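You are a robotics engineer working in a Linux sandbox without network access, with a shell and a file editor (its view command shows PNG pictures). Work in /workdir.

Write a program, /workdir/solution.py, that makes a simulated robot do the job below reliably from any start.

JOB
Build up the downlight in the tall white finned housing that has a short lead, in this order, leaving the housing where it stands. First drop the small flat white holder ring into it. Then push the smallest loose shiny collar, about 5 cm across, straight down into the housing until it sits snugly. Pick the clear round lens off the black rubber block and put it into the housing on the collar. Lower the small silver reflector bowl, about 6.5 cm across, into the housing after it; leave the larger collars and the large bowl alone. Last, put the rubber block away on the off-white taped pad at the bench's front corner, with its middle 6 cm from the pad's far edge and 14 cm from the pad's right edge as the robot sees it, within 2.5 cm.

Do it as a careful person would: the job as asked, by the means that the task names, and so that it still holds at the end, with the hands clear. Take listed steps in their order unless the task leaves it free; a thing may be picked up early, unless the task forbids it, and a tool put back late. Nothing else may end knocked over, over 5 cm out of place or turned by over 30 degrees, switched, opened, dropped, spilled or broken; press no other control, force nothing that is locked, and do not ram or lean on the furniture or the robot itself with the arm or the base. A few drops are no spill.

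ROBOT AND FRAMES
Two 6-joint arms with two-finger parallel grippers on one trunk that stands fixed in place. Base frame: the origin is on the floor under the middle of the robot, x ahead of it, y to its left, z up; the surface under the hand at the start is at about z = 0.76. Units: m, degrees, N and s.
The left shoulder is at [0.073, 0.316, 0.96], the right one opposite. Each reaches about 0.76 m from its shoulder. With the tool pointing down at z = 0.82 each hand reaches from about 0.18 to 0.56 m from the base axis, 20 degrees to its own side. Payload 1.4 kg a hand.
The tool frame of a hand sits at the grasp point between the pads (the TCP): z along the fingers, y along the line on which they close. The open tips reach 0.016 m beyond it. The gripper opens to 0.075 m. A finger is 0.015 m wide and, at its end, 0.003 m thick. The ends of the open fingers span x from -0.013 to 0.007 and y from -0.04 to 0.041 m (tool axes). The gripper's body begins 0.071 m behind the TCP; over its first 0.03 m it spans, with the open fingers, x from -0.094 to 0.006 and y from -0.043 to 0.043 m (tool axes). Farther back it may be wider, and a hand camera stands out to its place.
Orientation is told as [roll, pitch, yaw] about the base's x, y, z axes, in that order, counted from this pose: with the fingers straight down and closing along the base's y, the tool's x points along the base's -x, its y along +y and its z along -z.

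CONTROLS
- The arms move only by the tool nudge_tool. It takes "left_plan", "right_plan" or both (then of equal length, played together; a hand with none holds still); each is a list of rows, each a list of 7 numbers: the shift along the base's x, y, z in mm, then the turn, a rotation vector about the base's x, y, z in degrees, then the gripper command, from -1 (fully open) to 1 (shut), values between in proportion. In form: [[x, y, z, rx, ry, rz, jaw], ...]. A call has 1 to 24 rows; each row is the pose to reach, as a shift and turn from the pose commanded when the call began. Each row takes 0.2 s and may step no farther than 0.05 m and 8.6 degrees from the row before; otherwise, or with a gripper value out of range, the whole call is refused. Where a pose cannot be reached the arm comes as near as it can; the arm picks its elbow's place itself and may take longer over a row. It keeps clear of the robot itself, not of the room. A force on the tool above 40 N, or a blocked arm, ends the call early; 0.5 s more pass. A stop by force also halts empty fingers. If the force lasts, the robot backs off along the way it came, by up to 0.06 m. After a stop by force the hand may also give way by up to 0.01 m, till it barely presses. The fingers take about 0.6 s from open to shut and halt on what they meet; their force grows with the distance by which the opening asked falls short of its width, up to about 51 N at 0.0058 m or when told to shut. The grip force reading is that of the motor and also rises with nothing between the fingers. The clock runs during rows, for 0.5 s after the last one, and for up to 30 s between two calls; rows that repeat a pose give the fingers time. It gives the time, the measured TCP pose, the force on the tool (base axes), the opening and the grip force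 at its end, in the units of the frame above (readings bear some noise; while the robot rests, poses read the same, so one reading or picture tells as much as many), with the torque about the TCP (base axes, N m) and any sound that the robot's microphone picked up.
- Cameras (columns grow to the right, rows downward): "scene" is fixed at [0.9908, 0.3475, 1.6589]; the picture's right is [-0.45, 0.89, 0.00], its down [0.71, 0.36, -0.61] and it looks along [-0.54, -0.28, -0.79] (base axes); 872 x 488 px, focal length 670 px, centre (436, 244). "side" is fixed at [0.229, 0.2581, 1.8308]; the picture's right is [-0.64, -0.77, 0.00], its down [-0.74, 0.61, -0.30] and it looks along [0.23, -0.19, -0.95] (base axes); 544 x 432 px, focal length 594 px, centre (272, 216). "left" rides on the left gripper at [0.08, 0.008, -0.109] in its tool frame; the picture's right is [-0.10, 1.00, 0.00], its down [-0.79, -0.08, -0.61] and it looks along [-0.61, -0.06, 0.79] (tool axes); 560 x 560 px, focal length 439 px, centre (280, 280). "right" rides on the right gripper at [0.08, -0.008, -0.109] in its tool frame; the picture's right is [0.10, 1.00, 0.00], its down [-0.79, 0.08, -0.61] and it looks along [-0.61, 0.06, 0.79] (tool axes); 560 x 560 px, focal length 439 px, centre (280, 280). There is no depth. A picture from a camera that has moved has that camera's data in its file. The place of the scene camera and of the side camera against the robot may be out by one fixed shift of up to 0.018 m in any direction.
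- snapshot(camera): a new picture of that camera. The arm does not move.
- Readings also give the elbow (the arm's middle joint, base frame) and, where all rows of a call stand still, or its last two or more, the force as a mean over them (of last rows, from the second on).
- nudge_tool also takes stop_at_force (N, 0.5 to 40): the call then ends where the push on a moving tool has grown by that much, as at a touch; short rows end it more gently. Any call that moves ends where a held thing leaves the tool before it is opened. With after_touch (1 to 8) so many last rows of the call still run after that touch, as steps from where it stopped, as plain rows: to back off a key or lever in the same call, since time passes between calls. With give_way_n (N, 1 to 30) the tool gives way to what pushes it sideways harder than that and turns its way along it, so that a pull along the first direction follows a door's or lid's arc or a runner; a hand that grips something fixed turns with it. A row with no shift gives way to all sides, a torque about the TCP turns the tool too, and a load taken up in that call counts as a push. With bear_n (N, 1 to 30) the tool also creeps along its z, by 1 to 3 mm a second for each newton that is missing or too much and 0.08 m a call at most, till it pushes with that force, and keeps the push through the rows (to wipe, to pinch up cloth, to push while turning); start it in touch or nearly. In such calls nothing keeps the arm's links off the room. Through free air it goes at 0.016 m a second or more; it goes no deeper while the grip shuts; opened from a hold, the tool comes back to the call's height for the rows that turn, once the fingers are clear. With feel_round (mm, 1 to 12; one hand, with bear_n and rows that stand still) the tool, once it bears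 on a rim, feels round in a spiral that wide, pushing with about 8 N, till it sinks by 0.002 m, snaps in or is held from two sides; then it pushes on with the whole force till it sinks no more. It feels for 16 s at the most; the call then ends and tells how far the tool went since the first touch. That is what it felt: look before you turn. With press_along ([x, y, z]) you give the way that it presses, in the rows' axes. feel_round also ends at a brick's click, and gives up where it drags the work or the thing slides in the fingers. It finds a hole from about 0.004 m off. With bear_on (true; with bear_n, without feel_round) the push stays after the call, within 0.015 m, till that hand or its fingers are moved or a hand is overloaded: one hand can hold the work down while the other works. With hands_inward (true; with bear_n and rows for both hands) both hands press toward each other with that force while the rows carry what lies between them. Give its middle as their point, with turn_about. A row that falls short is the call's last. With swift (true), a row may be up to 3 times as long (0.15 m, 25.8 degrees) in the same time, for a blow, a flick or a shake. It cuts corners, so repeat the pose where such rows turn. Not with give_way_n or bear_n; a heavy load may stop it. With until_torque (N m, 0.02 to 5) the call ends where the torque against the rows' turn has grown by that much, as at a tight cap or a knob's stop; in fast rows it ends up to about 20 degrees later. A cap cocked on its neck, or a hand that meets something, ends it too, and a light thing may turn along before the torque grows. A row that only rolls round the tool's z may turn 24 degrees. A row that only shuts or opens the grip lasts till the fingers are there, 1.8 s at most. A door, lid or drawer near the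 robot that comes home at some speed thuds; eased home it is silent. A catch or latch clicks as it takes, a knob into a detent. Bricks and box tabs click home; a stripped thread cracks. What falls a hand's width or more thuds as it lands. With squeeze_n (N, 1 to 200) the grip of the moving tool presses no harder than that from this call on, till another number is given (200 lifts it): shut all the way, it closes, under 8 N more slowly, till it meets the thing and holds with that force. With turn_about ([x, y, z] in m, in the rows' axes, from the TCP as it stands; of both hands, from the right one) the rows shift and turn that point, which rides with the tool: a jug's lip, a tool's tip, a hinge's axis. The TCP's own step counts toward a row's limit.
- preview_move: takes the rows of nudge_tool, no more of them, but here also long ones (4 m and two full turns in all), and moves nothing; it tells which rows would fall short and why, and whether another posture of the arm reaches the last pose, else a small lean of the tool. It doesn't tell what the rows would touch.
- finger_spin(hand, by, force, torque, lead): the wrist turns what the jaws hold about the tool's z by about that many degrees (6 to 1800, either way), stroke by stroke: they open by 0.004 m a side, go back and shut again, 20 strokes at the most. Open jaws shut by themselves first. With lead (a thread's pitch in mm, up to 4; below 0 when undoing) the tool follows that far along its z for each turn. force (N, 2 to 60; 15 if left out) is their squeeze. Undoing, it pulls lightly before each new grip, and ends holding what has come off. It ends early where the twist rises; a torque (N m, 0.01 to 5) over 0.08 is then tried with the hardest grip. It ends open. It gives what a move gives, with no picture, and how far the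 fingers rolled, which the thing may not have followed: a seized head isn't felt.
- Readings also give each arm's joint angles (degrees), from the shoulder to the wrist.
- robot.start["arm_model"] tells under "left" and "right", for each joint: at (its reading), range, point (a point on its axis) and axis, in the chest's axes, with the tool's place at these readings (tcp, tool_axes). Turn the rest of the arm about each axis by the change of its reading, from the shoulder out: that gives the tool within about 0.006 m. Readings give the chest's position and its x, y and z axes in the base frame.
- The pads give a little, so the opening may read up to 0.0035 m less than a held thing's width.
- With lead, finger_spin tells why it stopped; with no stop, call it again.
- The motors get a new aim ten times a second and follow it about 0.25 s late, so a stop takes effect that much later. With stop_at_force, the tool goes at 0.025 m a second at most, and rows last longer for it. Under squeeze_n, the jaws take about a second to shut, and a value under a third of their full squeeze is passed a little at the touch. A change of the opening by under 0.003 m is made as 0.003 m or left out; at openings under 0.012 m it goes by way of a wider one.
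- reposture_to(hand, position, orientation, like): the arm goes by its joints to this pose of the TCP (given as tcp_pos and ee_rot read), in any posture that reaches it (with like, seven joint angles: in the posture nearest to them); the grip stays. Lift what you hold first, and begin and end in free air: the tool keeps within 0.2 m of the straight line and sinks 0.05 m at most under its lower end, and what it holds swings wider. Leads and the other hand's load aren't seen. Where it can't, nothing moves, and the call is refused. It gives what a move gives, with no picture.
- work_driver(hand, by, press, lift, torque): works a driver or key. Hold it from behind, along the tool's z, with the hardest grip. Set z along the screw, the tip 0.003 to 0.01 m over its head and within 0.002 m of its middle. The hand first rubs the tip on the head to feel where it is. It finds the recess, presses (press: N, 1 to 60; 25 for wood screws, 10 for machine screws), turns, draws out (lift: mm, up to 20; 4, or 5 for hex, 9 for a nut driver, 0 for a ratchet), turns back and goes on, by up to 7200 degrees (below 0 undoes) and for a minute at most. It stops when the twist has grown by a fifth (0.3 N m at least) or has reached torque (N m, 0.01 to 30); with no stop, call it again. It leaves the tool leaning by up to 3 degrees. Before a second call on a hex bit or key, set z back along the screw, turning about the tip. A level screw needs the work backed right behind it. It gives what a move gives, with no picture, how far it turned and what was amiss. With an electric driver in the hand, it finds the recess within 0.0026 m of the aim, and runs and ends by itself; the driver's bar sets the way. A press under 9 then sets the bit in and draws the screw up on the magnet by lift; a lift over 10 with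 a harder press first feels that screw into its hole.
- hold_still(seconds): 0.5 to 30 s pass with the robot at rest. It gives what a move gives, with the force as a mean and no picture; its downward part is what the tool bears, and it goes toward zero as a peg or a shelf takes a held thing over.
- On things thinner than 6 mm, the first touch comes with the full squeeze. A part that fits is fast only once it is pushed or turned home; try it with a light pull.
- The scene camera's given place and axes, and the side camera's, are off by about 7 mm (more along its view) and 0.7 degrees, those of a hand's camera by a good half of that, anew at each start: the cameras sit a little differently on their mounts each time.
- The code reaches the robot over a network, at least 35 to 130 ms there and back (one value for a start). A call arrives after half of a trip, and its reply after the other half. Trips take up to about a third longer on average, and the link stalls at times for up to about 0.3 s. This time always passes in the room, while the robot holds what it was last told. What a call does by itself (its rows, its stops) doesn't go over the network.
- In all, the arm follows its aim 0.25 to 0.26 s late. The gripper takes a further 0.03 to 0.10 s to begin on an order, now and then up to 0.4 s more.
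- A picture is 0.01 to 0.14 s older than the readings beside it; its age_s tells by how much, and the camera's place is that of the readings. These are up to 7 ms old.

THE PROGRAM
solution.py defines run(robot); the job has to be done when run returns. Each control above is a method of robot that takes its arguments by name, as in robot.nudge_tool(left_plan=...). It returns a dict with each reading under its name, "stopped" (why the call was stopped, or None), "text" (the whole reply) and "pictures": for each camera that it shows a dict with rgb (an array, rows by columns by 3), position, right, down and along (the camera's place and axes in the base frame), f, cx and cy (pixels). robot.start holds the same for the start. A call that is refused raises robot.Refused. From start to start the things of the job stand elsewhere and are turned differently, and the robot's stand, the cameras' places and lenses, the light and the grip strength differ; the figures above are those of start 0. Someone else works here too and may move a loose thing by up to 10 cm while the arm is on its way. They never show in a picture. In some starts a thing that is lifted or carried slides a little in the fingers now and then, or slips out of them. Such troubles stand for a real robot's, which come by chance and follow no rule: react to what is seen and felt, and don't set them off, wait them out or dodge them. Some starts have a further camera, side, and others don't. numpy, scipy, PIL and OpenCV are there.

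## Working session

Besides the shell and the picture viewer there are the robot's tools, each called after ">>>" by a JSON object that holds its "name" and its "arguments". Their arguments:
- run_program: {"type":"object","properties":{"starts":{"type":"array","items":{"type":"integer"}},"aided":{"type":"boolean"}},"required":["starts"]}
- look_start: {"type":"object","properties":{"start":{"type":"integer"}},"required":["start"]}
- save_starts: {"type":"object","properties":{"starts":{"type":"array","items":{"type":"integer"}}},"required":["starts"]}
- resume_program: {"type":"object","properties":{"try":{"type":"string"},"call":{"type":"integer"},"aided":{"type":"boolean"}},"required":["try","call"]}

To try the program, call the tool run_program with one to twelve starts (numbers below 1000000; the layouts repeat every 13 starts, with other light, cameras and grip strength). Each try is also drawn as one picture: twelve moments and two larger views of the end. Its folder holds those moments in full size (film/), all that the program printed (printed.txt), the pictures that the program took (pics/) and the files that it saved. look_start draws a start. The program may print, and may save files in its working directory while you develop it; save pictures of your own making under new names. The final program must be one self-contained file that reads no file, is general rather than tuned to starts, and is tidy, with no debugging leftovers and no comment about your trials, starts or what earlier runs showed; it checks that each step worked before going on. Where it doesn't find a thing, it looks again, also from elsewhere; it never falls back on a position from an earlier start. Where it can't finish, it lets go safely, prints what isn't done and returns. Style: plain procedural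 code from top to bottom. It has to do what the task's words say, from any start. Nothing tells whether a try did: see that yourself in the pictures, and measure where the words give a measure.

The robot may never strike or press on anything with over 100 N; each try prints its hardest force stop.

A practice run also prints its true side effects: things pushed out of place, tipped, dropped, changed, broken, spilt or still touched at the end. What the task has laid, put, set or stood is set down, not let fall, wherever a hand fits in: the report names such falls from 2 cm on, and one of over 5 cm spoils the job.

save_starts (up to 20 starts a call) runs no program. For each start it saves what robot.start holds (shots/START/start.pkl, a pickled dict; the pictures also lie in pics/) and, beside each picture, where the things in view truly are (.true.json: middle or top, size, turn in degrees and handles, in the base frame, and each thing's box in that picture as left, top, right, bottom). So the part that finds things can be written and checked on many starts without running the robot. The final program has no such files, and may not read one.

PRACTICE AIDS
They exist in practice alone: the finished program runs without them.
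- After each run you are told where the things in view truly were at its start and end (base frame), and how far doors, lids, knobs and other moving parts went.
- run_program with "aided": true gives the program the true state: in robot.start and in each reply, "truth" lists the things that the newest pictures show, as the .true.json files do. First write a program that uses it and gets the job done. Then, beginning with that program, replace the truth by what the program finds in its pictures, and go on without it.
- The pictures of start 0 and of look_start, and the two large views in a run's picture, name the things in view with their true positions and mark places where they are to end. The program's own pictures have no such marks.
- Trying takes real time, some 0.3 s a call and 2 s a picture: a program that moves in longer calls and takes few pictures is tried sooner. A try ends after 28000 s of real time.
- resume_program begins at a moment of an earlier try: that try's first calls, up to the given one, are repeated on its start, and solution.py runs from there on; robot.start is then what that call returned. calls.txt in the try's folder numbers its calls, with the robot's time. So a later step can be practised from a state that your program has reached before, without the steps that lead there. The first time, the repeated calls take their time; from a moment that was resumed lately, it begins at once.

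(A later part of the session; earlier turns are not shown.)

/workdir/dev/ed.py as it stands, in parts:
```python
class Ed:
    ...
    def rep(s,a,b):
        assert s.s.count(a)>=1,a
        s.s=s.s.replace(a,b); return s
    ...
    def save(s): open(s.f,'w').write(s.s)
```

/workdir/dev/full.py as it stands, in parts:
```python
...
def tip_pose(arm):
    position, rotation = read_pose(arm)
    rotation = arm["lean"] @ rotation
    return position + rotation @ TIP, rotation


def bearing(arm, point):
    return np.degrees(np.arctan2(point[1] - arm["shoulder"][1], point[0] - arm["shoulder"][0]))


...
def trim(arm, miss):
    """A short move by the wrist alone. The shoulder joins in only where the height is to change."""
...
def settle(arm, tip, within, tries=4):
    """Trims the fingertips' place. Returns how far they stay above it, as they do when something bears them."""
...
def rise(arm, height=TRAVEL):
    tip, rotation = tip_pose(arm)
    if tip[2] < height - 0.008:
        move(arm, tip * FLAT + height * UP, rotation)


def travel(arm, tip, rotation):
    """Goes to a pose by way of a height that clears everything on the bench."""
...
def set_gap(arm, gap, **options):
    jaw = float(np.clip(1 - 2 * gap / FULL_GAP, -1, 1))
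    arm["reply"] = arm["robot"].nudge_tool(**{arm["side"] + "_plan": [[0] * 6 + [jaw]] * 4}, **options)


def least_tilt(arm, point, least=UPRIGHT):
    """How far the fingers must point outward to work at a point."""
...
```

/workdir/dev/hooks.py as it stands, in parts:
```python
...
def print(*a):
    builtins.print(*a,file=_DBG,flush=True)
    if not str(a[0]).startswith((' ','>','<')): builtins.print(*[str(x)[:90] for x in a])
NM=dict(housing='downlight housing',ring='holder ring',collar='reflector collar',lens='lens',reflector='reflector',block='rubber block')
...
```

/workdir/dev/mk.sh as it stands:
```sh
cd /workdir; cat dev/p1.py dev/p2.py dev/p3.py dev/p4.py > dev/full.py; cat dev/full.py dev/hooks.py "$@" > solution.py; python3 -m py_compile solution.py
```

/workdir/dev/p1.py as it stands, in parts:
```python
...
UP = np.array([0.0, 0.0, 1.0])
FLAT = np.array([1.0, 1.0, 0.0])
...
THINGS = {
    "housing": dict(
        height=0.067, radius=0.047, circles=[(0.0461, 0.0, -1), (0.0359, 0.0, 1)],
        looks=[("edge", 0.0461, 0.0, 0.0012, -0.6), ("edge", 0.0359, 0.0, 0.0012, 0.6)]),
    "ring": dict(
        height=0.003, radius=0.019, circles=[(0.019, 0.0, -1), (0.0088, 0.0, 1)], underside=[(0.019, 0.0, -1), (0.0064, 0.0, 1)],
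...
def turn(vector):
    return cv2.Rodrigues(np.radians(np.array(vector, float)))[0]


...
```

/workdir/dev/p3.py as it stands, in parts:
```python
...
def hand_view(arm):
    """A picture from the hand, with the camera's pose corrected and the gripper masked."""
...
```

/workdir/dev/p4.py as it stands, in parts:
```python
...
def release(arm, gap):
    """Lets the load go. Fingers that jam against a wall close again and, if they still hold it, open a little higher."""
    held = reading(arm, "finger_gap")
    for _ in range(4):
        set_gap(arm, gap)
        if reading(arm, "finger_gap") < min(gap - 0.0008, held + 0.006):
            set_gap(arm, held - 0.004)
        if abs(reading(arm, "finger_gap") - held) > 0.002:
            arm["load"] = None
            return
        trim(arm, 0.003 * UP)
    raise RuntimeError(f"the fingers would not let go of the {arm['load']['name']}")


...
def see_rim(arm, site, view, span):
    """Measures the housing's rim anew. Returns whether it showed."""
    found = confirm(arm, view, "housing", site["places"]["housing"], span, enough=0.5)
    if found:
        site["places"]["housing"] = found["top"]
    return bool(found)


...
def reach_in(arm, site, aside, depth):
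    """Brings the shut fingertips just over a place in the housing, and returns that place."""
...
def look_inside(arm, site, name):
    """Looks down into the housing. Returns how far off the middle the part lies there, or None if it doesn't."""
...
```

```bash
cd /workdir; sed -n 301,600p dev/p4.py; cat dev/hooks.py dev/x48.py dev/xr.py dev/t39.py
```

```text
            move(arm, tip + miss, rotation)
        elif not -0.005 < miss[2] < 0.003:
            trim(arm, miss)
        elif np.hypot(*miss[:2]) > within:
            trim(arm, miss * FLAT)
        else:
            return
    raise RuntimeError(f"the {load['name']} would not line up with the housing")


def sink_loose(arm, site, aside, within):
    """Takes a part with play down to its seat, or as far as the fingers fit, and centres it there by the camera."""
    load, (tip, rotation) = arm["load"], tip_pose(arm)
    thing, offset = THINGS[load["name"]], rotation @ load["offset"]
    gap, clear = max(thing["loosen"], thing["grip"][3]), 0.004 if load["name"] == "collar" else 0.0
    depth = min(thing["seat"] + offset[2] - clear, depth_that_fits(gap, rotation, aside - offset, 0.002))
    move(arm, tip * FLAT + (site["places"]["housing"][2] - depth + 0.003) * UP, rotation)
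    # Joints that still strain toward their aims would shift as the fingers open.
    relax(arm)
    for attempt in range(12):
        if not see_rim(arm, site, hand_view(arm), 0.008):
            return False
        rim = site["places"]["housing"]
        miss, above = (rim + aside - waist(arm)) * FLAT, tip_pose(arm)[0][2] - rim[2] + depth
        if abs(above - 0.001) > 0.003 + 0.0004 * attempt:
            trim(arm, miss - above * UP)
            relax(arm)
        elif np.linalg.norm(miss) > within * (1 + attempt / 6):
            trim(arm, miss)
        else:
            return True
    return False


def sink_close(arm, site, aside):
    """Takes a part that barely fits down to its seat. Returns whether it got there.

    Its low edge dips into the mouth and is drawn back against the wall, which centres it. Then it is levelled.
    """
    load, rim = arm["load"], site["places"]["housing"]
    for _ in range(3):
        if waist(arm)[2] > rim[2] + 0.0075:
            trim(arm, rim + 0.0065 * UP + aside - waist(arm))
    trim(arm, (rim - 0.004 * aside / np.linalg.norm(aside) - waist(arm)) * FLAT)
    for _ in range(2):
        if waist(arm)[2] > rim[2] - 0.007:
            trim(arm, (rim[2] - 0.011 - waist(arm)[2]) * UP)
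    if waist(arm)[2] > rim[2] - 0.007:
        return False
    facing = tip_pose(arm)[1]
    level = turn(turn_onto(facing @ load["axis"], UP)) @ facing
    seat = rim - THINGS[load["name"]]["seat"] * UP - level @ load["offset"]
    move(arm, seat + 0.014 * UP, level)
    trim(arm, seat + 0.002 * UP - tip_pose(arm)[0])
    touch_down(arm, seat[2] - 0.006)
    return tip_pose(arm)[0][2] < seat[2] + 0.006


def put_in(arm, site, name):
    """Takes the held part down into the housing, lets it go there and draws the fingers out."""
    for swerve in SWERVES:
        if name == "reflector":
            aside = 0.0025 * turn([0, 0, bearing(arm, site["places"]["housing"]) + swerve])[:, 0]
            line_up(arm, site, aside, 0.0015, DIP)
            sunk = sink_close(arm, site, aside)
        else:
            # The collar's skirt has to pass over the ring, wherever that lies, and has little play round it.
            farthest, within = (0.006, 0.0005) if name == "collar" else (0.002, 0.001)
            line_up(arm, site, np.zeros(3), 0.0025)
            sunk = sink_loose(arm, site, clipped(site["aside"], farthest), within)
        if not holds(arm, name):
            raise RuntimeError(f"the {name} is no longer in the fingers")
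        if sunk:
            if name == "lens":
                # It has to land softly to stay on the collar's narrow top.
                (tip, rotation), rim = tip_pose(arm), site["places"]["housing"]
                touch_down(arm, rim[2] + 0.002 - depth_that_fits(THINGS[name]["loosen"], rotation, tip - rim, 0.0))
            release(arm, THINGS[name]["loosen"])
            if name == "ring":
                set_gap(arm, 0.0)
                if reading(arm, "finger_gap") > 0.01:
                    set_gap(arm, THINGS[name]["loosen"])
            rise(arm, site["places"]["housing"][2] + 0.015)
            return
    raise RuntimeError(f"the {name} would not go into the housing")


def reach_in(arm, site, aside, depth):
    """Brings the shut fingertips just over a place in the housing, and returns that place."""
    rim = site["places"]["housing"]
    rotation = attitude(bearing(arm, rim), least_tilt(arm, rim))
    set_gap(arm, 0.0)
    travel(arm, rim + 0.012 * UP, rotation)
    for height, span in ((0.008, 0.02), (0.003, 0.008)):
        if not see_rim(arm, site, hand_view(arm), span):
            raise RuntimeError("the housing is not to be seen")
        place = site["places"]["housing"] + aside - depth * UP
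        if height > 0.005:
            move(arm, place + height * UP, rotation)
        settle(arm, place + height * UP, 0.0015, tries=3)
    return place


def press_collar(arm, site, aside):
    """Pushes the collar straight down with the shut fingertips, as long as they stay on its top."""
    top = reach_in(arm, site, aside, THINGS["collar"]["seat"])
    for force in PUSHES:
        push_down(arm, force)
        if level_distance(tip_pose(arm)[0], top) > 0.009:
            break
    relax(arm)
    rise(arm, site["places"]["housing"][2] + 0.015)


def centre_ring(arm, site, aside):
    """Draws the ring to the middle by its hole. This deep, the fingers nearly fill the mouth and can't go far aside."""
    rim, depth = site["places"]["housing"], THINGS["ring"]["seat"]
    middle = turn([0, 0, bearing(arm, rim)])[:, 0] * depth * np.radians(least_tilt(arm, rim) - UPRIGHT)
    start = middle + clipped(aside - middle, 0.007)
    touch_down(arm, reach_in(arm, site, start, depth)[2] - 0.008)
    tip, rotation = tip_pose(arm)
    end = middle - clipped(0.3 * aside + middle, 0.007)
    move(arm, tip + end - start + 0.0005 * UP, rotation)
    rise(arm, site["places"]["housing"][2] + 0.015)


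def centre_collar(arm, site, aside):
    """Drags the collar to the middle, with the shut fingertips resting on its top."""
    reach_in(arm, site, aside, THINGS["collar"]["seat"])
    push_down(arm, PUSHES[0])
    goal = tip_pose(arm)[0] - 0.8 * aside
    for _ in range(5):
        miss = (goal - tip_pose(arm)[0]) * FLAT
        if -miss @ aside < 0.001 * np.linalg.norm(aside):
            break
        trim(arm, clipped(miss, 0.005))
    relax(arm)
    rise(arm, site["places"]["housing"][2] + 0.015)


def look_inside(arm, site, name):
    """Looks down into the housing. Returns how far off the middle the part lies there, or None if it doesn't."""
    for _ in range(2):
        look_at(arm, site["places"]["housing"], into=True)
        view = hand_view(arm)
        housing = measure_standing(view, "housing", site["places"]["housing"], 0.035)
        if housing["quality"] > 0.5:
            return measure_inside(view, housing, name)
        if not locate(arm, site, "housing"):
            break
    raise RuntimeError("the housing is not to be seen")


def build_in(arm, site, name):
    """Gets one part onto its seat, looking into the housing after each step for what is still to do."""
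    pressed, drags = False, 0
    for attempt in range(TRIES):
        try:
            aside = look_inside(arm, site, name) if attempt else None
            if aside is None:
                found = locate(arm, site, name)
                if not found:
                    return False
                tilt = max(least_tilt(arm, site["places"]["housing"]), least_tilt(arm, found["top"]))
                take(arm, site, name, found, tilt)
                site["places"].pop(name)
                put_in(arm, site, name)
            elif not pressed and drags < 2 and np.linalg.norm(aside) > THINGS[name].get("astray", np.inf):
                drags += 1
                (centre_ring if name == "ring" else centre_collar)(arm, site, aside)
            elif name == "collar" and not pressed:
                press_collar(arm, site, aside)
                pressed = True
            else:
                site["aside"] = aside
                site["loose"].remove(name)
                return True
        except (RuntimeError, arm["robot"].Refused) as trouble:
            print(f"{name}: {trouble}")
            let_go(arm)
    return False


# ---------------------------------------------------------------- the block

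def block_and_goal(views):
    """The block's place and its goal on the pad, as the mean over the pictures that show both. None for what doesn't show."""
    goals, pairs = [], []
    for view in views:
        goal = pad_goal(view)
        if goal is None:
            continue
        goals.append(goal)
        # Nothing else on the pad is dark, so less of the block has to show there.
        hits = [place for score, place in sightings(view, "block", *WORK_AREA)
                if score > 0.75 or level_distance(place, goal) < 0.04]
        if hits:
            pairs.append((hits[0], goal))
    if pairs:
        return np.mean(pairs, 0)
    return None, np.mean(goals, 0) if goals else None


def look_at_pad(site):
    """Looks with the fixed cameras. If the pad doesn't show, the right arm makes way and the left hand looks too."""
    left, right = site["left"], site["right"]
    block, goal = block_and_goal(fixed_views(site).values())
    if goal is not None:
        return block, goal
    rest(right, joint_angles(right)[0])
    travel(left, left["shoulder"] * FLAT + turn([0, 0, -55]) @ [0.38, 0, BENCH + 0.25], attitude(-55, 20))
    view = bench_view(left)
    rest(left, -30)
    return block_and_goal([view, *fixed_views(site).values()])


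def put_block_away(site):
    """Carries the block to the pad, measures where it has come to lie and moves it again till that is right."""
    left, right = site["left"], site["right"]
    site["loose"].append("block")
    rest(left, -30)
    for _ in range(TRIES):
        block, goal = look_at_pad(site)
        if goal is None:
            return False
        if block is not None and level_distance(block, goal) < 0.015:
            return True
        arm, shoulder = (left, -30) if least_tilt(left, goal) < 42 else (right, 40)
        try:
            if arm is right and joint_angles(arm)[0] < 20:
                rest(arm, joint_angles(arm)[0])
                rest(arm, shoulder)
            found = locate(arm, site, "block")
            if not found or block is None and level_distance(found["top"], goal) < 0.015:
                rest(arm, shoulder)
                return bool(found)
            tilt = max(least_tilt(arm, goal), least_tilt(arm, found["top"]))
            take(arm, site, "block", found, tilt)
            origin = arm["load"]["origin"]
            if block is None or level_distance(origin, block) > 0.03:
                block = origin * FLAT + levels("block")[0] * UP
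            set_down(arm, goal + origin - block + BLOCK[2] * UP, attitude(bearing(arm, goal), tilt))
        except (RuntimeError, arm["robot"].Refused) as trouble:
            print(f"block: {trouble}")
            let_go(arm)
        rest(arm, shoulder)
    return False


# ---------------------------------------------------------------- the job

def run(robot):
    left, right = new_arm(robot, "left"), new_arm(robot, "right")
    left["inward"], right["inward"] = -1, 1
    site = dict(robot=robot, left=left, right=right, places={}, aside=np.zeros(3),
                loose=["housing", "ring", "reflector", "lens", "collar"],
                hands={name: ["left", "right"] if name == "block" else ["left"] for name in THINGS},
                shifts={camera: np.zeros(3) for camera in ("scene", "side") if camera in robot.start["pictures"]})
    to_do = PARTS + ["block"]
    try:
        if tip_pose(right)[0][1] > -0.25:
            rest(right, joint_angles(right)[0])
        housing = locate(left, site, "housing")
        if housing:
            register(site, housing["top"])
            while to_do and (put_block_away(site) if to_do[0] == "block" else build_in(left, site, to_do[0])):
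                to_do.pop(0)
    except (RuntimeError, ValueError, robot.Refused) as trouble:
        print("stopped:", trouble)
    if to_do:
        for arm in (left, right):
            if arm["load"] or arm is left:
                let_go(arm)
        print("not done:", ", ".join(to_do))
    else:
        print("done")


# ======== development hooks
import pickle, time as _time, traceback
np.set_printoptions(precision=1,suppress=True,linewidth=200)
LOG=[]; _R={}
import builtins
_DBG=open('dbg.txt','w')
def print(*a):
    builtins.print(*a,file=_DBG,flush=True)
    if not str(a[0]).startswith((' ','>','<')): builtins.print(*[str(x)[:90] for x in a])
NM=dict(housing='downlight housing',ring='holder ring',collar='reflector collar',lens='lens',reflector='reflector',block='rubber block')
_as_view=as_view
def as_view(picture):
    v=_as_view(picture); v['jpg']=cv2.imencode('.png',np.asarray(picture['rgb'],'u1'))[1]; v['id']=_R['n']=_R.get('n',0)+1; return v
def _logged(fn):
    f0=globals()[fn]
    def g(view,name,guess,*a,**k):
        f=f0(view,name,guess,*a,**k)
        import sys; who=sys._getframe(1).f_code.co_name.replace('measure_inside','look_inside')
        t=_R.get('T',{}).get(NM[name]); e=''
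        if t and t.get('foot_top_z'): e=(f['top']-np.r_[t['centre'][:2],t['foot_top_z'][0]+THINGS[name]['height']])*1e3
        print(f'   [{len(LOG)}] {who} {name}',f['top']*1e3,'d',(f['top']-guess)*1e3,'tilt',f['tilt'][:2],'yaw %.0f'%f['yaw'] if name=='block' else '','q %.2f'%f['quality'],'err',e)
        LOG.append(dict(tag=who+' '+name,name=name,fn=fn,found=dict(f),args=(guess,*a),kw=k,truth=_R.get('T'),call=_R['calls'],view={k:(np.packbits(v) if k=='free' else v) for k,v in view.items() if k not in('grey','slopes')}))
        return f
    globals()[fn]=g
_logged('measure_standing'); _logged('measure_held')
_drive=drive
def _state(arm,tag):
    T=_R.get('T',{}); h=T.get(NM['housing']); n=_R.get('part'); t=T.get(NM.get(n)); s=''
    if h: s+=' H %s t%s'%(np.array(h['centre'])*1e3,h.get('tilt'))
    if h and t: s+=' %s-H %s bot %.0f t%s'%(n[:3],(np.array(t['centre'])-h['centre'])[:2]*1e3,t['foot_top_z'][0]*1e3,t.get('tilt'))
    print('      .',_R['calls'],tag,'tip',tip_pose(arm)[0]*1e3,'F',reading(arm,'wrist_force'),'gap %.1f/%.0f'%(reading(arm,'finger_gap')*1e3,reading(arm,'gripper_force')),s.replace('. ',' ').replace('.]',']'))
def drive(arm,aim):
    import sys; who=sys._getframe(2).f_code.co_name+'<'+sys._getframe(3).f_code.co_name
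    if arm['load']: _R['part']=arm['load']['name']
    try: _drive(arm,aim)
    finally: _state(arm,who)
_set_gap=set_gap
def set_gap(arm,gap,**k):
    _set_gap(arm,gap,**k); _state(arm,'gap>%.1f'%(gap*1e3))
def _wrap(fn,after=None):
    f=globals()[fn]
    def g(*a,**k):
        arm=a[0] if 'side' in a[0] else a[0]['left']
        print(f"> {fn} {[x for x in a[1:] if isinstance(x,(str,int,float))]} t={arm['reply']['time']} call={_R['calls']}")
        try: r=f(*a,**k)
        except Exception as e:
            print('< raised',fn,repr(e)); raise
        if after: after(arm,a,r)
        return r
    globals()[fn]=g
def _tip(arm,a,r): print('<  tip',tip_pose(arm)[0]*1e3,'gap',reading(arm,'finger_gap')*1e3,'F',reading(arm,'wrist_force'),r if r is None or isinstance(r,(bool,np.bool_)) else (r['off']*1e3,r['tilt']) if isinstance(r,dict) else r*1e3)
for _f in ('locate','take','put_in','let_go','set_down','build_in','put_block_away','line_up','sink_loose','sink_close','centre_ring','centre_collar'): _wrap(_f)
for _f in ('press_collar','look_inside','touch_down','calibrate_mount'): _wrap(_f,_tip)
_release=release
def release(arm,gap):
    load=arm['load']; print('  release',load['name'],'top',load_top(arm)*1e3,'off',tip_pose(arm)[1]@load['offset']*1e3); _truth(arm,load['name']); _release(arm,gap); _truth(arm,load['name'])
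def _truth(arm,n):
    if 'truth' in arm['reply']:
        T={x['name']:x for x in arm['reply']['truth']}
        print('  TRUE',[(k,t['centre'],t.get('tilt'),t.get('foot_top_z')) for k in (n,'housing') for t in [T.get(NM[k])] if t])
_bg=block_and_goal
def block_and_goal(views):
    r=_bg(views); print('  block/goal',[None if x is None else x*1e3 for x in r]); return r
class _Count:
    def __init__(s,r): s.r=r
    def __getattr__(s,k):
        a=getattr(s.r,k)
        if k in ('start','Refused'): return a
        def g(**kw):
            _R['calls']+=1; _R['pics']+=k=='snapshot'; o=a(**kw)
            if 'truth' in o: _R['T']={x['name']:x for x in o['truth']}
            if o['stopped']: print('  STOPPED',k,o['stopped'],o['text'][-200:].replace('\n',' | ') if 0 else '')
            for l in o['text'].split('\n'):
                if 'sound' in l.lower() or 'click' in l or 'thud' in l: print('  SOUND',l[:150])
            if kw.get('bear_n'): print('  bear',o['left_tcp_pos'],o['left_wrist_force'],o['stopped'],[l for l in o['text'].split('\n') if not l.startswith(('left','right','chest','time','truth'))])
            return o
        return g
_run=run
def run(robot):
    _R.update(calls=0,pics=0); t=_time.time()
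    try: _run(_Count(robot))
    finally:
        pickle.dump(LOG,open('log.pkl','wb'))
        print('calls',_R['calls'],'pics',_R['pics'],'real %.0f s'%(_time.time()-t),'cpu %.0f'%_time.process_time())

PARTS=['ring','collar']
def put_block_away(site): return True
def centre_collar(arm,site,aside): pass

_AM={'left': {'at': [-38.9, 4.63, 0.0, 90.97, 84.01, 90.65, -38.81], 'range': [[-148.0, 173.0], [-88.0, 118.0], [0.0, 0.0], [2.0, 175.0], [-88.0, 88.0], [2.0, 178.0], [-118.0, 118.0]], 'point': [[0.06, 0.3, -0.0409], [0.0756, 0.3125, 0.0], [0.0756, 0.3125, 0.0], [0.0922, 0.3259, 0.2631], [0.2865, 0.4827, 0.2989], [0.3176, 0.5079, 0.2252], [0.2868, 0.4835, 0.1896]], 'axis': [[0.0, 0.0, -1.0], [-0.628, 0.7782, 0.0], [0.0, 0.0, 0.0], [-0.628, 0.7782, 0.0], [-0.628, 0.7782, 0.0], [0.7782, 0.628, 0.0068], [0.0018, -0.0131, 0.9999]], 'slides': [False, False, False, False, False, False, False], 'tcp': [0.2426, 0.4852, 0.0587], 'tool_axes': [[-1.0, -0.0017, 0.0018], [-0.0017, 0.9999, 0.0131], [-0.0018, 0.0131, -0.9999]]}, 'right': {'at': [39.89, 8.59, 0.0, 86.34, 84.86, 89.7, 39.71], 'range': [[-148.0, 173.0], [-88.0, 118.0], [0.0, 0.0], [2.0, 175.0], [-88.0, 88.0], [2.0, 178.0], [-118.0, 118.0]], 'point': [[0.06, -0.3, -0.0409], [0.0753, -0.2872, 0.0], [0.0753, -0.2872, 0.0], [0.1056, -0.2619, 0.261], [0.2968, -0.102, 0.2997], [0.3274, -0.0765, 0.2259], [0.2971, -0.1016, 0.1905]], 'axis': [[0.0, 0.0, 1.0], [-0.6413, 0.7673, 0.0], [0.0, 0.0, 0.0], [-0.6413, 0.7673, 0.0], [-0.6413, 0.7673, 0.0], [-0.7673, -0.6413, -0.0037], [-0.0006, 0.0064, -1.0]], 'slides': [False, False, False, False, False, False, False], 'tcp': [0.253, -0.1009, 0.0595], 'tool_axes': [[-1.0, -0.0031, 0.0005], [-0.0031, 1.0, 0.0064], [-0.0006, 0.0064, -1.0]]}}

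def _resumed(robot,housing):
    st=robot.r.start; st.setdefault('arm_model',_AM); st['pictures']=robot.snapshot(camera='left')['pictures']|robot.snapshot(camera='right')['pictures']
    arm=new_arm(robot,'left'); arm['inward']=-1
    return arm,dict(robot=robot, left=arm, places={'housing':np.array(housing)}, loose=[], shifts={}, asides={})
import sys; sys.path.insert(0,'/workdir/dev')
import re,glob,numpy as np
num=lambda s:np.array([float(x) for x in re.findall(r'-?\d+\.?\d*',s)])
R=[];K=[]
for d in sorted(glob.glob(sys.argv[1] if len(sys.argv)>1 else '/workdir/runs/0[5-9]*_start*/dbg.txt')):
    L=open(d).read().split('\n')
    def true(p):
        o=[]
        for l in L:
            m=re.search(r"TRUE \[\('%s', \[([^]]*)\], (\d+), \[([^]]*)\].*\('housing', \[([^]]*)\]"%p,l)
            if m: o.append(((num(m[1])-num(m[4]))*1e3,int(m[2]),num(m[4])[:2],num(m[3])[0]*1e3))
        return o
    r,c=true('ring'),true('collar'); k=[i for i,l in enumerate(L) if 'release collar' in l]
    if len(r)<2 or len(c)!=2 or len(k)!=1: continue
    k=k[0]
    tip=lambda l:num(re.search(r'tip \[([^]]*)\]',l)[1])
    b=[l for l in L[:k] if l.startswith('      .')][-1]; a=[l for l in L[k:] if l.startswith('      .')][0]
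    u=c[0][2]-[.073,.316]; dist=np.linalg.norm(u); u=np.r_[u/dist,0]; v=np.cross([0,0,1],u)
    dt=tip(a)-tip(b); fall=c[1][0]-c[0][0]; rel=c[0][0]-r[-1][0]; land=c[1][0]-r[-1][0]
    R.append((dist*1e3,dt@u,dt@v,dt[2],fall@u,fall@v,rel@u,rel@v,land@u,land@v,c[0][1],c[0][3],c[1][1],'move<' in b)); K.append(d.split('/')[-2])
R=np.array(R,float); N='dist du dv dz fallu fallv relu relv landu landv tilt0 bot0 tilt1 lastmove'.split(); C=np.corrcoef(R.T)
print(len(R))
for i,n in enumerate(N): print('%8s mean %7.2f sd %5.2f  corr fallu %5.2f fallv %5.2f landu %5.2f landv %5.2f'%(n,R[:,i].mean(),R[:,i].std(),C[4,i],C[5,i],C[8,i],C[9,i]))
np.set_printoptions(precision=1,suppress=True,linewidth=200)
for k,r in zip(K,R):
    if np.hypot(r[8],r[9])>2.9 or r[12]>1 or len(R)<25: print(k,r)
import pickle
if len(sys.argv)==1:
    K2,R2=pickle.load(open('/tmp/t38.pkl','rb')); assert K2==K
    N2='run dist err errz free0 free1 dz dz2 dconf ctilt ringerr trimerr rel'.split()
    cols={n:R2[:,i] for i,n in enumerate(N2)}; cols.update({n:R[:,i] for i,n in enumerate(N)})
    for use in (['trimerr'],['trimerr','du'],['trimerr','du','free0'],['trimerr','du','free0','tilt0','dist','dz2','dconf','ctilt']):
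        X=np.c_[np.ones(len(R)),np.array([cols[u]-cols[u].mean() for u in use]).T]; y=cols['landu']; c=np.linalg.lstsq(X,y,rcond=None)[0]; res=y-X@c; s=np.sqrt(res@res/(len(y)-len(c))); se=s*np.sqrt(np.diag(np.linalg.inv(X.T@X)))
        print(' '.join('%s %.3f(%.2f)'%(n,a,b) for n,a,b in zip(['c']+use,c,se)),'resid %.2f'%s)
```

```bash
cd /workdir; ls runs | tail -8; python3 dev/t39.py '/workdir/runs/095_start*/dbg.txt'; cat dev/cs.sh dev/sm.sh; W=170 sh dev/cs.sh 95 177 "> take ['collar'" "> press"
```

```text
093_start1033
094_start176
095_start177
095_start178
095_start179
095_start180
095_start181
095_start182
6
    dist mean  543.20 sd 31.02  corr fallu  0.28 fallv  0.11 landu  0.06 landv  0.07
      du mean   -0.12 sd  0.47  corr fallu -0.03 fallv -0.14 landu -0.34 landv  0.29
      dv mean    0.03 sd  0.28  corr fallu  0.02 fallv  0.68 landu  0.54 landv  0.26
      dz mean    1.08 sd  1.64  corr fallu -0.12 fallv  0.35 landu -0.13 landv  0.58
   fallu mean   -0.28 sd  0.58  corr fallu  1.00 fallv -0.65 landu  0.43 landv -0.66
   fallv mean   -0.08 sd  0.50  corr fallu -0.65 fallv  1.00 landu  0.30 landv  0.66
    relu mean    0.12 sd  0.66  corr fallu -0.45 fallv  0.87 landu  0.61 landv  0.49
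    relv mean    0.21 sd  0.71  corr fallu -0.40 fallv  0.16 landu -0.32 landv  0.85
   landu mean   -0.15 sd  0.66  corr fallu  0.43 fallv  0.30 landu  1.00 landv -0.09
   landv mean    0.13 sd  0.93  corr fallu -0.66 fallv  0.66 landu -0.09 landv  1.00
   tilt0 mean    2.00 sd  0.58  corr fallu -0.81 fallv  0.97 landu  0.10 landv  0.72
    bot0 mean  777.50 sd  0.96  corr fallu -0.67 fallv  0.11 landu -0.47 landv  0.61
   tilt1 mean    0.00 sd  0.00  corr fallu   nan fallv   nan landu   nan landv   nan
lastmove mean    0.00 sd  0.00  corr fallu   nan fallv   nan landu   nan landv   nan
095_start177 [561.8   0.4  -0.3   0.4   0.5  -0.9  -0.9  -0.5  -0.4  -1.3   1.  777.    0.    0. ]
095_start178 [558.5   0.2   0.2   2.1  -1.2   0.8   1.    0.2  -0.2   1.    3.  778.    0.    0. ]
095_start179 [516.7  -0.2  -0.   -0.1   0.    0.    0.9   0.5   0.9   0.5   2.  778.    0.    0. ]
095_start180 [500.1  -0.2  -0.4   0.2  -0.9  -0.3  -0.3   0.9  -1.3   0.6   2.  779.    0.    0. ]
095_start181 [529.4  -1.    0.3  -0.4   0.    0.    0.3  -0.9   0.3  -0.9   2.  776.    0.    0. ]
095_start182 [592.7   0.2   0.4   4.3   0.    0.   -0.2   1.   -0.2   1.    2.  777.    0.    0. ]
# compact trace: cs.sh run start from to
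awk -v p="$3" -v q="$4" 'index($0,p){c=1} c&&q!=""&&index($0,q){exit} c{print}' /workdir/runs/$(printf %03d $1)_start$2/dbg.txt | grep -v "<travel\|<rise\|rise<\|^> line_up\|TRUE" | sed 's/^ *//; s/  */ /g; s/\[ /[/g; s/ H \[[0-9 -]*\] t0//; s/ err .*//; s/ gap \([0-9.]*\/\)/ \1/; s/ F \[[^]]*\]//; s/confirm housing/rim/' | cut -c1-${W:-130}
# one line a start: how each part came to lie
for d in /workdir/runs/$(printf %03d $1)_start*; do echo "$(basename $d) $(for p in ring collar lens reflector; do grep -A6 "release $p" $d/dbg.txt | grep -B3 -m1 'XXXX' ; grep -B1 -A3 "release $p" $d/dbg.txt | grep -o "TRUE \[('$p[^)]*), ('housing', [^]]*\]" | tail -2 | python3 -c "
import sys,re
o=[]
for l in sys.stdin:
    n=[float(x) for x in re.findall(r'-?\d+\.?\d*',l)]
    o.append('(%.0f,%.0f z%.0f t%d)'%((n[0]-n[6])*1e3,(n[1]-n[7])*1e3,n[4]*1e3,n[3]))
print('$p'[:3],'>'.join(o),end=' ')"; done) pokes $(grep -c '> sink_close' $d/dbg.txt)"; done
> take ['collar', 25] t=40.6 call=49
. 50 gap>52.0 tip [368.4 21.1 933.1] 52.2/0 rin-H [0 0] bot 776 t0
[14] confirm collar [406.3 -14.6 794.5] d [-2.1 -2. 3.1] tilt [-0.2 1. ] q 0.87
[15] confirm collar [406. -17.7 794. ] d [-1.1 -3.3 -0.5] tilt [-0.4 -1. ] q 0.82
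. 58 gap>30.0 tip [405. -14.3 826.9] 31.6/0 rin-H [0 0] bot 776 t0
. 59 move<take tip [406.5 -16.1 804.7] 31.6/0 rin-H [0 0] bot 776 t0
[16] confirm collar [404.8 -18.1 793.6] d [-0.3 -0.8 -0.3] tilt [0.1 0.6] q 0.88
. 61 move<take tip [405.8 -18.6 785.5] 31.6/0 rin-H [0 0] bot 776 t0
. 62 gap>41.0 tip [405.9 -18.5 785.5] 33.8/0 rin-H [0 0] bot 776 t0
. 63 move<take tip [404.6 -17.1 802.5] 33.9/0 col-H [-163 -67] bot 775 t1
[17] see_load collar [405. -18.1 813. ] d [1.1 -1.3 2.4] tilt [0.7 0.2] q 0.87
> put_in ['collar'] t=59.4 call=64
. 66 travel<line_up tip [461.9 7.3 877.1] 33.9/0 col-H [-107 -45] bot 852 t0
. 67 travel<line_up tip [516.1 33.1 875.8] 33.9/0 col-H [-54 -22] bot 850 t0
[18] see_load collar [567.7 57.9 869.2] d [-0.3 1.4 -2.2] tilt [0.4 -0.3] q 0.81
[19] rim [570.6 55.3 834.3] d [0.2 -0.6 1.2] tilt [0.7 -0.3] q 0.89
. 71 trim<line_up tip [571.5 55. 867.1] 33.9/0 col-H [1 0] bot 840 t1
[20] see_load collar [571.1 55.7 875.5] d [0. 0. 0.] tilt [-1. -1.2] q 0.85
[21] rim [570.1 54.7 833.6] d [-0.2 -0.1 -0.7] tilt [-0. -0.1] q 0.92
. 73 trim<line_up tip [570.8 53.2 861.3] 33.9/0 col-H [0 -2] bot 835 t1
[22] see_load collar [570.4 53.9 869.7] d [0. 0. 0.] tilt [-1.3 -0.6] q 0.89
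[23] rim [569.7 55. 832.9] d [-0.3 0.3 -0.8] tilt [0.1 0.3] q 0.93
> sink_loose [0.0005] t=66.2 call=74
. 75 move<sink_loose tip [569.6 53. 804.7] 33.9/0 col-H [-1 -1] bot 778 t1
. 76 sink_loose<g tip [569.1 54. 804.2] 33.9/0 col-H [-2 -1] bot 777 t1
[24] rim [568.7 55.6 833.1] d [-1.2 0.7 0.2] tilt [-0.7 -1.3] q 0.70
. 78 trim<sink_loose tip [569.1 54.7 804.4] 33.9/0 col-H [-1 -1] bot 778 t1
[25] rim [570.3 54.8 833.1] d [1.3 -0.6 0. ] tilt [0.6 0.9] q 0.77
. 80 trim<sink_loose tip [572.3 53.4 805.8] 33.9/0 col-H [1 -2] bot 779 t1
[26] rim [570.3 55.3 833. ] d [0.2 0.4 -0.1] tilt [0.2 -0. ] q 0.75
. 82 trim<sink_loose tip [570. 55.1 803.6] 33.9/0 col-H [-1 0] bot 777 t1
[27] rim [570.1 55.7 833.3] d [-0.2 0.3 0.2] tilt [-0.1 0. ] q 0.78
release collar top [569.7 55.8 812. ] off [-0.3 0.6 8.4]
. 84 gap>29.0 tip [570.2 54.7 804. ] 29.3/0 col-H [-1 -1] bot 776 t0
> look_inside ['collar'] t=73.6 call=85
[28] look_inside housing [573.6 58.2 834.2] d [3.5 2.6 1. ] tilt [0.1 -0.2] q 0.97
[29] look_inside collar [573.9 58.3 812.8] d [0.2 -0. 2.6] tilt [-1.7 1.8] q 0.62
[30] look_inside ring [574.3 60. 801.4] d [0.5 1.7 16.1] tilt [1.8 -0.9] q 0.44
< tip [608.5 58.9 918.9] gap 29.3 [0.2 -0. 0. ]
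numpy/lib/_function_base_impl.py:3065: RuntimeWarning: invalid value encountered in divide
  c /= stddev[:, None]
numpy/lib/_function_base_impl.py:3066: RuntimeWarning: invalid value encountered in divide
  c /= stddev[None, :]
```

```bash
cd /workdir; cat dev/ed.py; python3 - <<'E'
import sys; sys.path.insert(0,'/workdir/dev')
import os; os.chdir('/workdir/dev')
from ed import Ed
e=Ed('p4.py')
e.rep('''def reach_in(arm, site, aside, depth):
    """Brings the shut fingertips just over a place in the housing, and returns that place."""''','''def reach_in(arm, site, aside, depth, gap=0.0):
    """Brings the fingertips just over a place in the housing, and returns that place."""''')
e.rep('''    set_gap(arm, 0.0)
    travel(arm, rim + 0.012 * UP, rotation)''','''    set_gap(arm, gap)
    travel(arm, rim + 0.012 * UP, rotation)''')
e.save()
s=open('p4.py').read()
a=s.index('def centre_collar'); b=s.index('def look_inside')
s=s[:a]+'''def centre_collar(arm, site, aside):
    """Spreads the fingers between the collar's posts again and draws it to the middle, with the ring under it."""
    collar = THINGS["collar"]
    top = reach_in(arm, site, aside / 2, collar["seat"], collar["loosen"])
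    settle(arm, top - 0.004 * UP, 0.0015, tries=3)
    # Along their closing line the spreading fingers centre it by themselves. Across that line it has to be drawn.
    outward = turn([0, 0, bearing(arm, top)])[:, 0]
    for gap, share in ((collar["grip"][2], 0.5), (collar["loosen"], -0.5)):
        for _ in range(3):
            see_rim(arm, site, hand_view(arm), 0.008)
            miss = (site["places"]["housing"] + share * (aside @ outward) * outward - tip_pose(arm)[0]) * FLAT
            if np.linalg.norm(miss) < 0.001:
                break
            trim(arm, miss)
        set_gap(arm, gap)
    rise(arm, site["places"]["housing"][2] + 0.015)


'''+s[b:]
open('p4.py','w').write(s)
E
cat > dev/x49.py <<'E'

PARTS=['ring','collar']
def put_block_away(site):
    arm=site['left']; rng=_R['rng']
    for k in range(3):
        aside=look_inside(arm,site,'collar')
        if aside is None: print('lost'); break
        collar=THINGS['collar']; a=rng.uniform(0,360); goal=turn([0,0,a])[:,0]*rng.uniform(0.004,0.0065)
        print('> displace',goal*1e3)
        top=reach_in(arm,site,aside,collar['seat'],collar['loosen']); settle(arm,top-0.004*UP,0.0015,tries=3)
        set_gap(arm,0.041); settle(arm,site['places']['housing']*FLAT+goal+tip_pose(arm)[0][2]*UP,0.001,tries=3); set_gap(arm,0.029)
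        rise(arm,site['places']['housing'][2]+0.015)
        aside=look_inside(arm,site,'collar')
        if aside is None: print('lost'); break
        centre_collar(arm,site,aside)
    return True
_cc=centre_collar
def centre_collar(arm,site,aside):
    def tr():
        T={x['name']:x for x in arm['robot'].snapshot(camera='scene')['truth']}; T.update({x['name']:x for x in arm['robot'].snapshot(camera='left')['truth']})
        u=turn([0,0,bearing(arm,site['places']['housing'])]); h=T[NM['housing']]; c=T.get(NM['collar'])
        return np.array(h['centre'])*1e3, (u.T@(np.array(c['centre'])-h['centre'])*1e3,c.get('tilt')) if c else None, u
    a=tr(); _cc(arm,site,aside); b=tr()
    print(' CC seen',(a[2].T@aside*1e3)[:2],'true',a[1],'->',b[1],'housing moved',(b[0]-a[0])[:2],'tilt',least_tilt(arm,site['places']['housing']))
_sl=sink_loose
def sink_loose(arm,site,aside,within):
    if arm['load']['name']=='ring':
        _R['rng']=rng=np.random.default_rng(int(site['places']['housing'][0]*1e6))
        aside=turn([0,0,rng.uniform(0,360)])[:,0]*0.004
    return _sl(arm,site,aside,within)
E
sh dev/mk.sh dev/x49.py; grep -n "def centre_collar" -A20 dev/p4.py | head -30
```

```text
class Ed:
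    def __init__(s,f): s.f='/workdir/dev/'+f; s.s=open(s.f).read()
    def rep(s,a,b):
        assert s.s.count(a)>=1,a
        s.s=s.s.replace(a,b); return s
    def sub(s,a,b,new):
        i=s.s.index(a); j=s.s.index(b,i+1) if b else len(s.s); s.s=s.s[:i]+new+s.s[j:]; return s
    def save(s): open(s.f,'w').write(s.s)
427:def centre_collar(arm, site, aside):
428-    """Spreads the fingers between the collar's posts again and draws it to the middle, with the ring under it."""
429-    collar = THINGS["collar"]
430-    top = reach_in(arm, site, aside / 2, collar["seat"], collar["loosen"])
431-    settle(arm, top - 0.004 * UP, 0.0015, tries=3)
432-    # Along their closing line the spreading fingers centre it by themselves. Across that line it has to be drawn.
433-    outward = turn([0, 0, bearing(arm, top)])[:, 0]
434-    for gap, share in ((collar["grip"][2], 0.5), (collar["loosen"], -0.5)):
435-        for _ in range(3):
436-            see_rim(arm, site, hand_view(arm), 0.008)
437-            miss = (site["places"]["housing"] + share * (aside @ outward) * outward - tip_pose(arm)[0]) * FLAT
438-            if np.linalg.norm(miss) < 0.001:
439-                break
440-            trim(arm, miss)
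441-        set_gap(arm, gap)
442-    rise(arm, site["places"]["housing"][2] + 0.015)
443-
444-
445-def look_inside(arm, site, name):
446-    """Looks down into the housing. Returns how far off the middle the part lies there, or None if it doesn't."""
447-    for _ in range(2):
```

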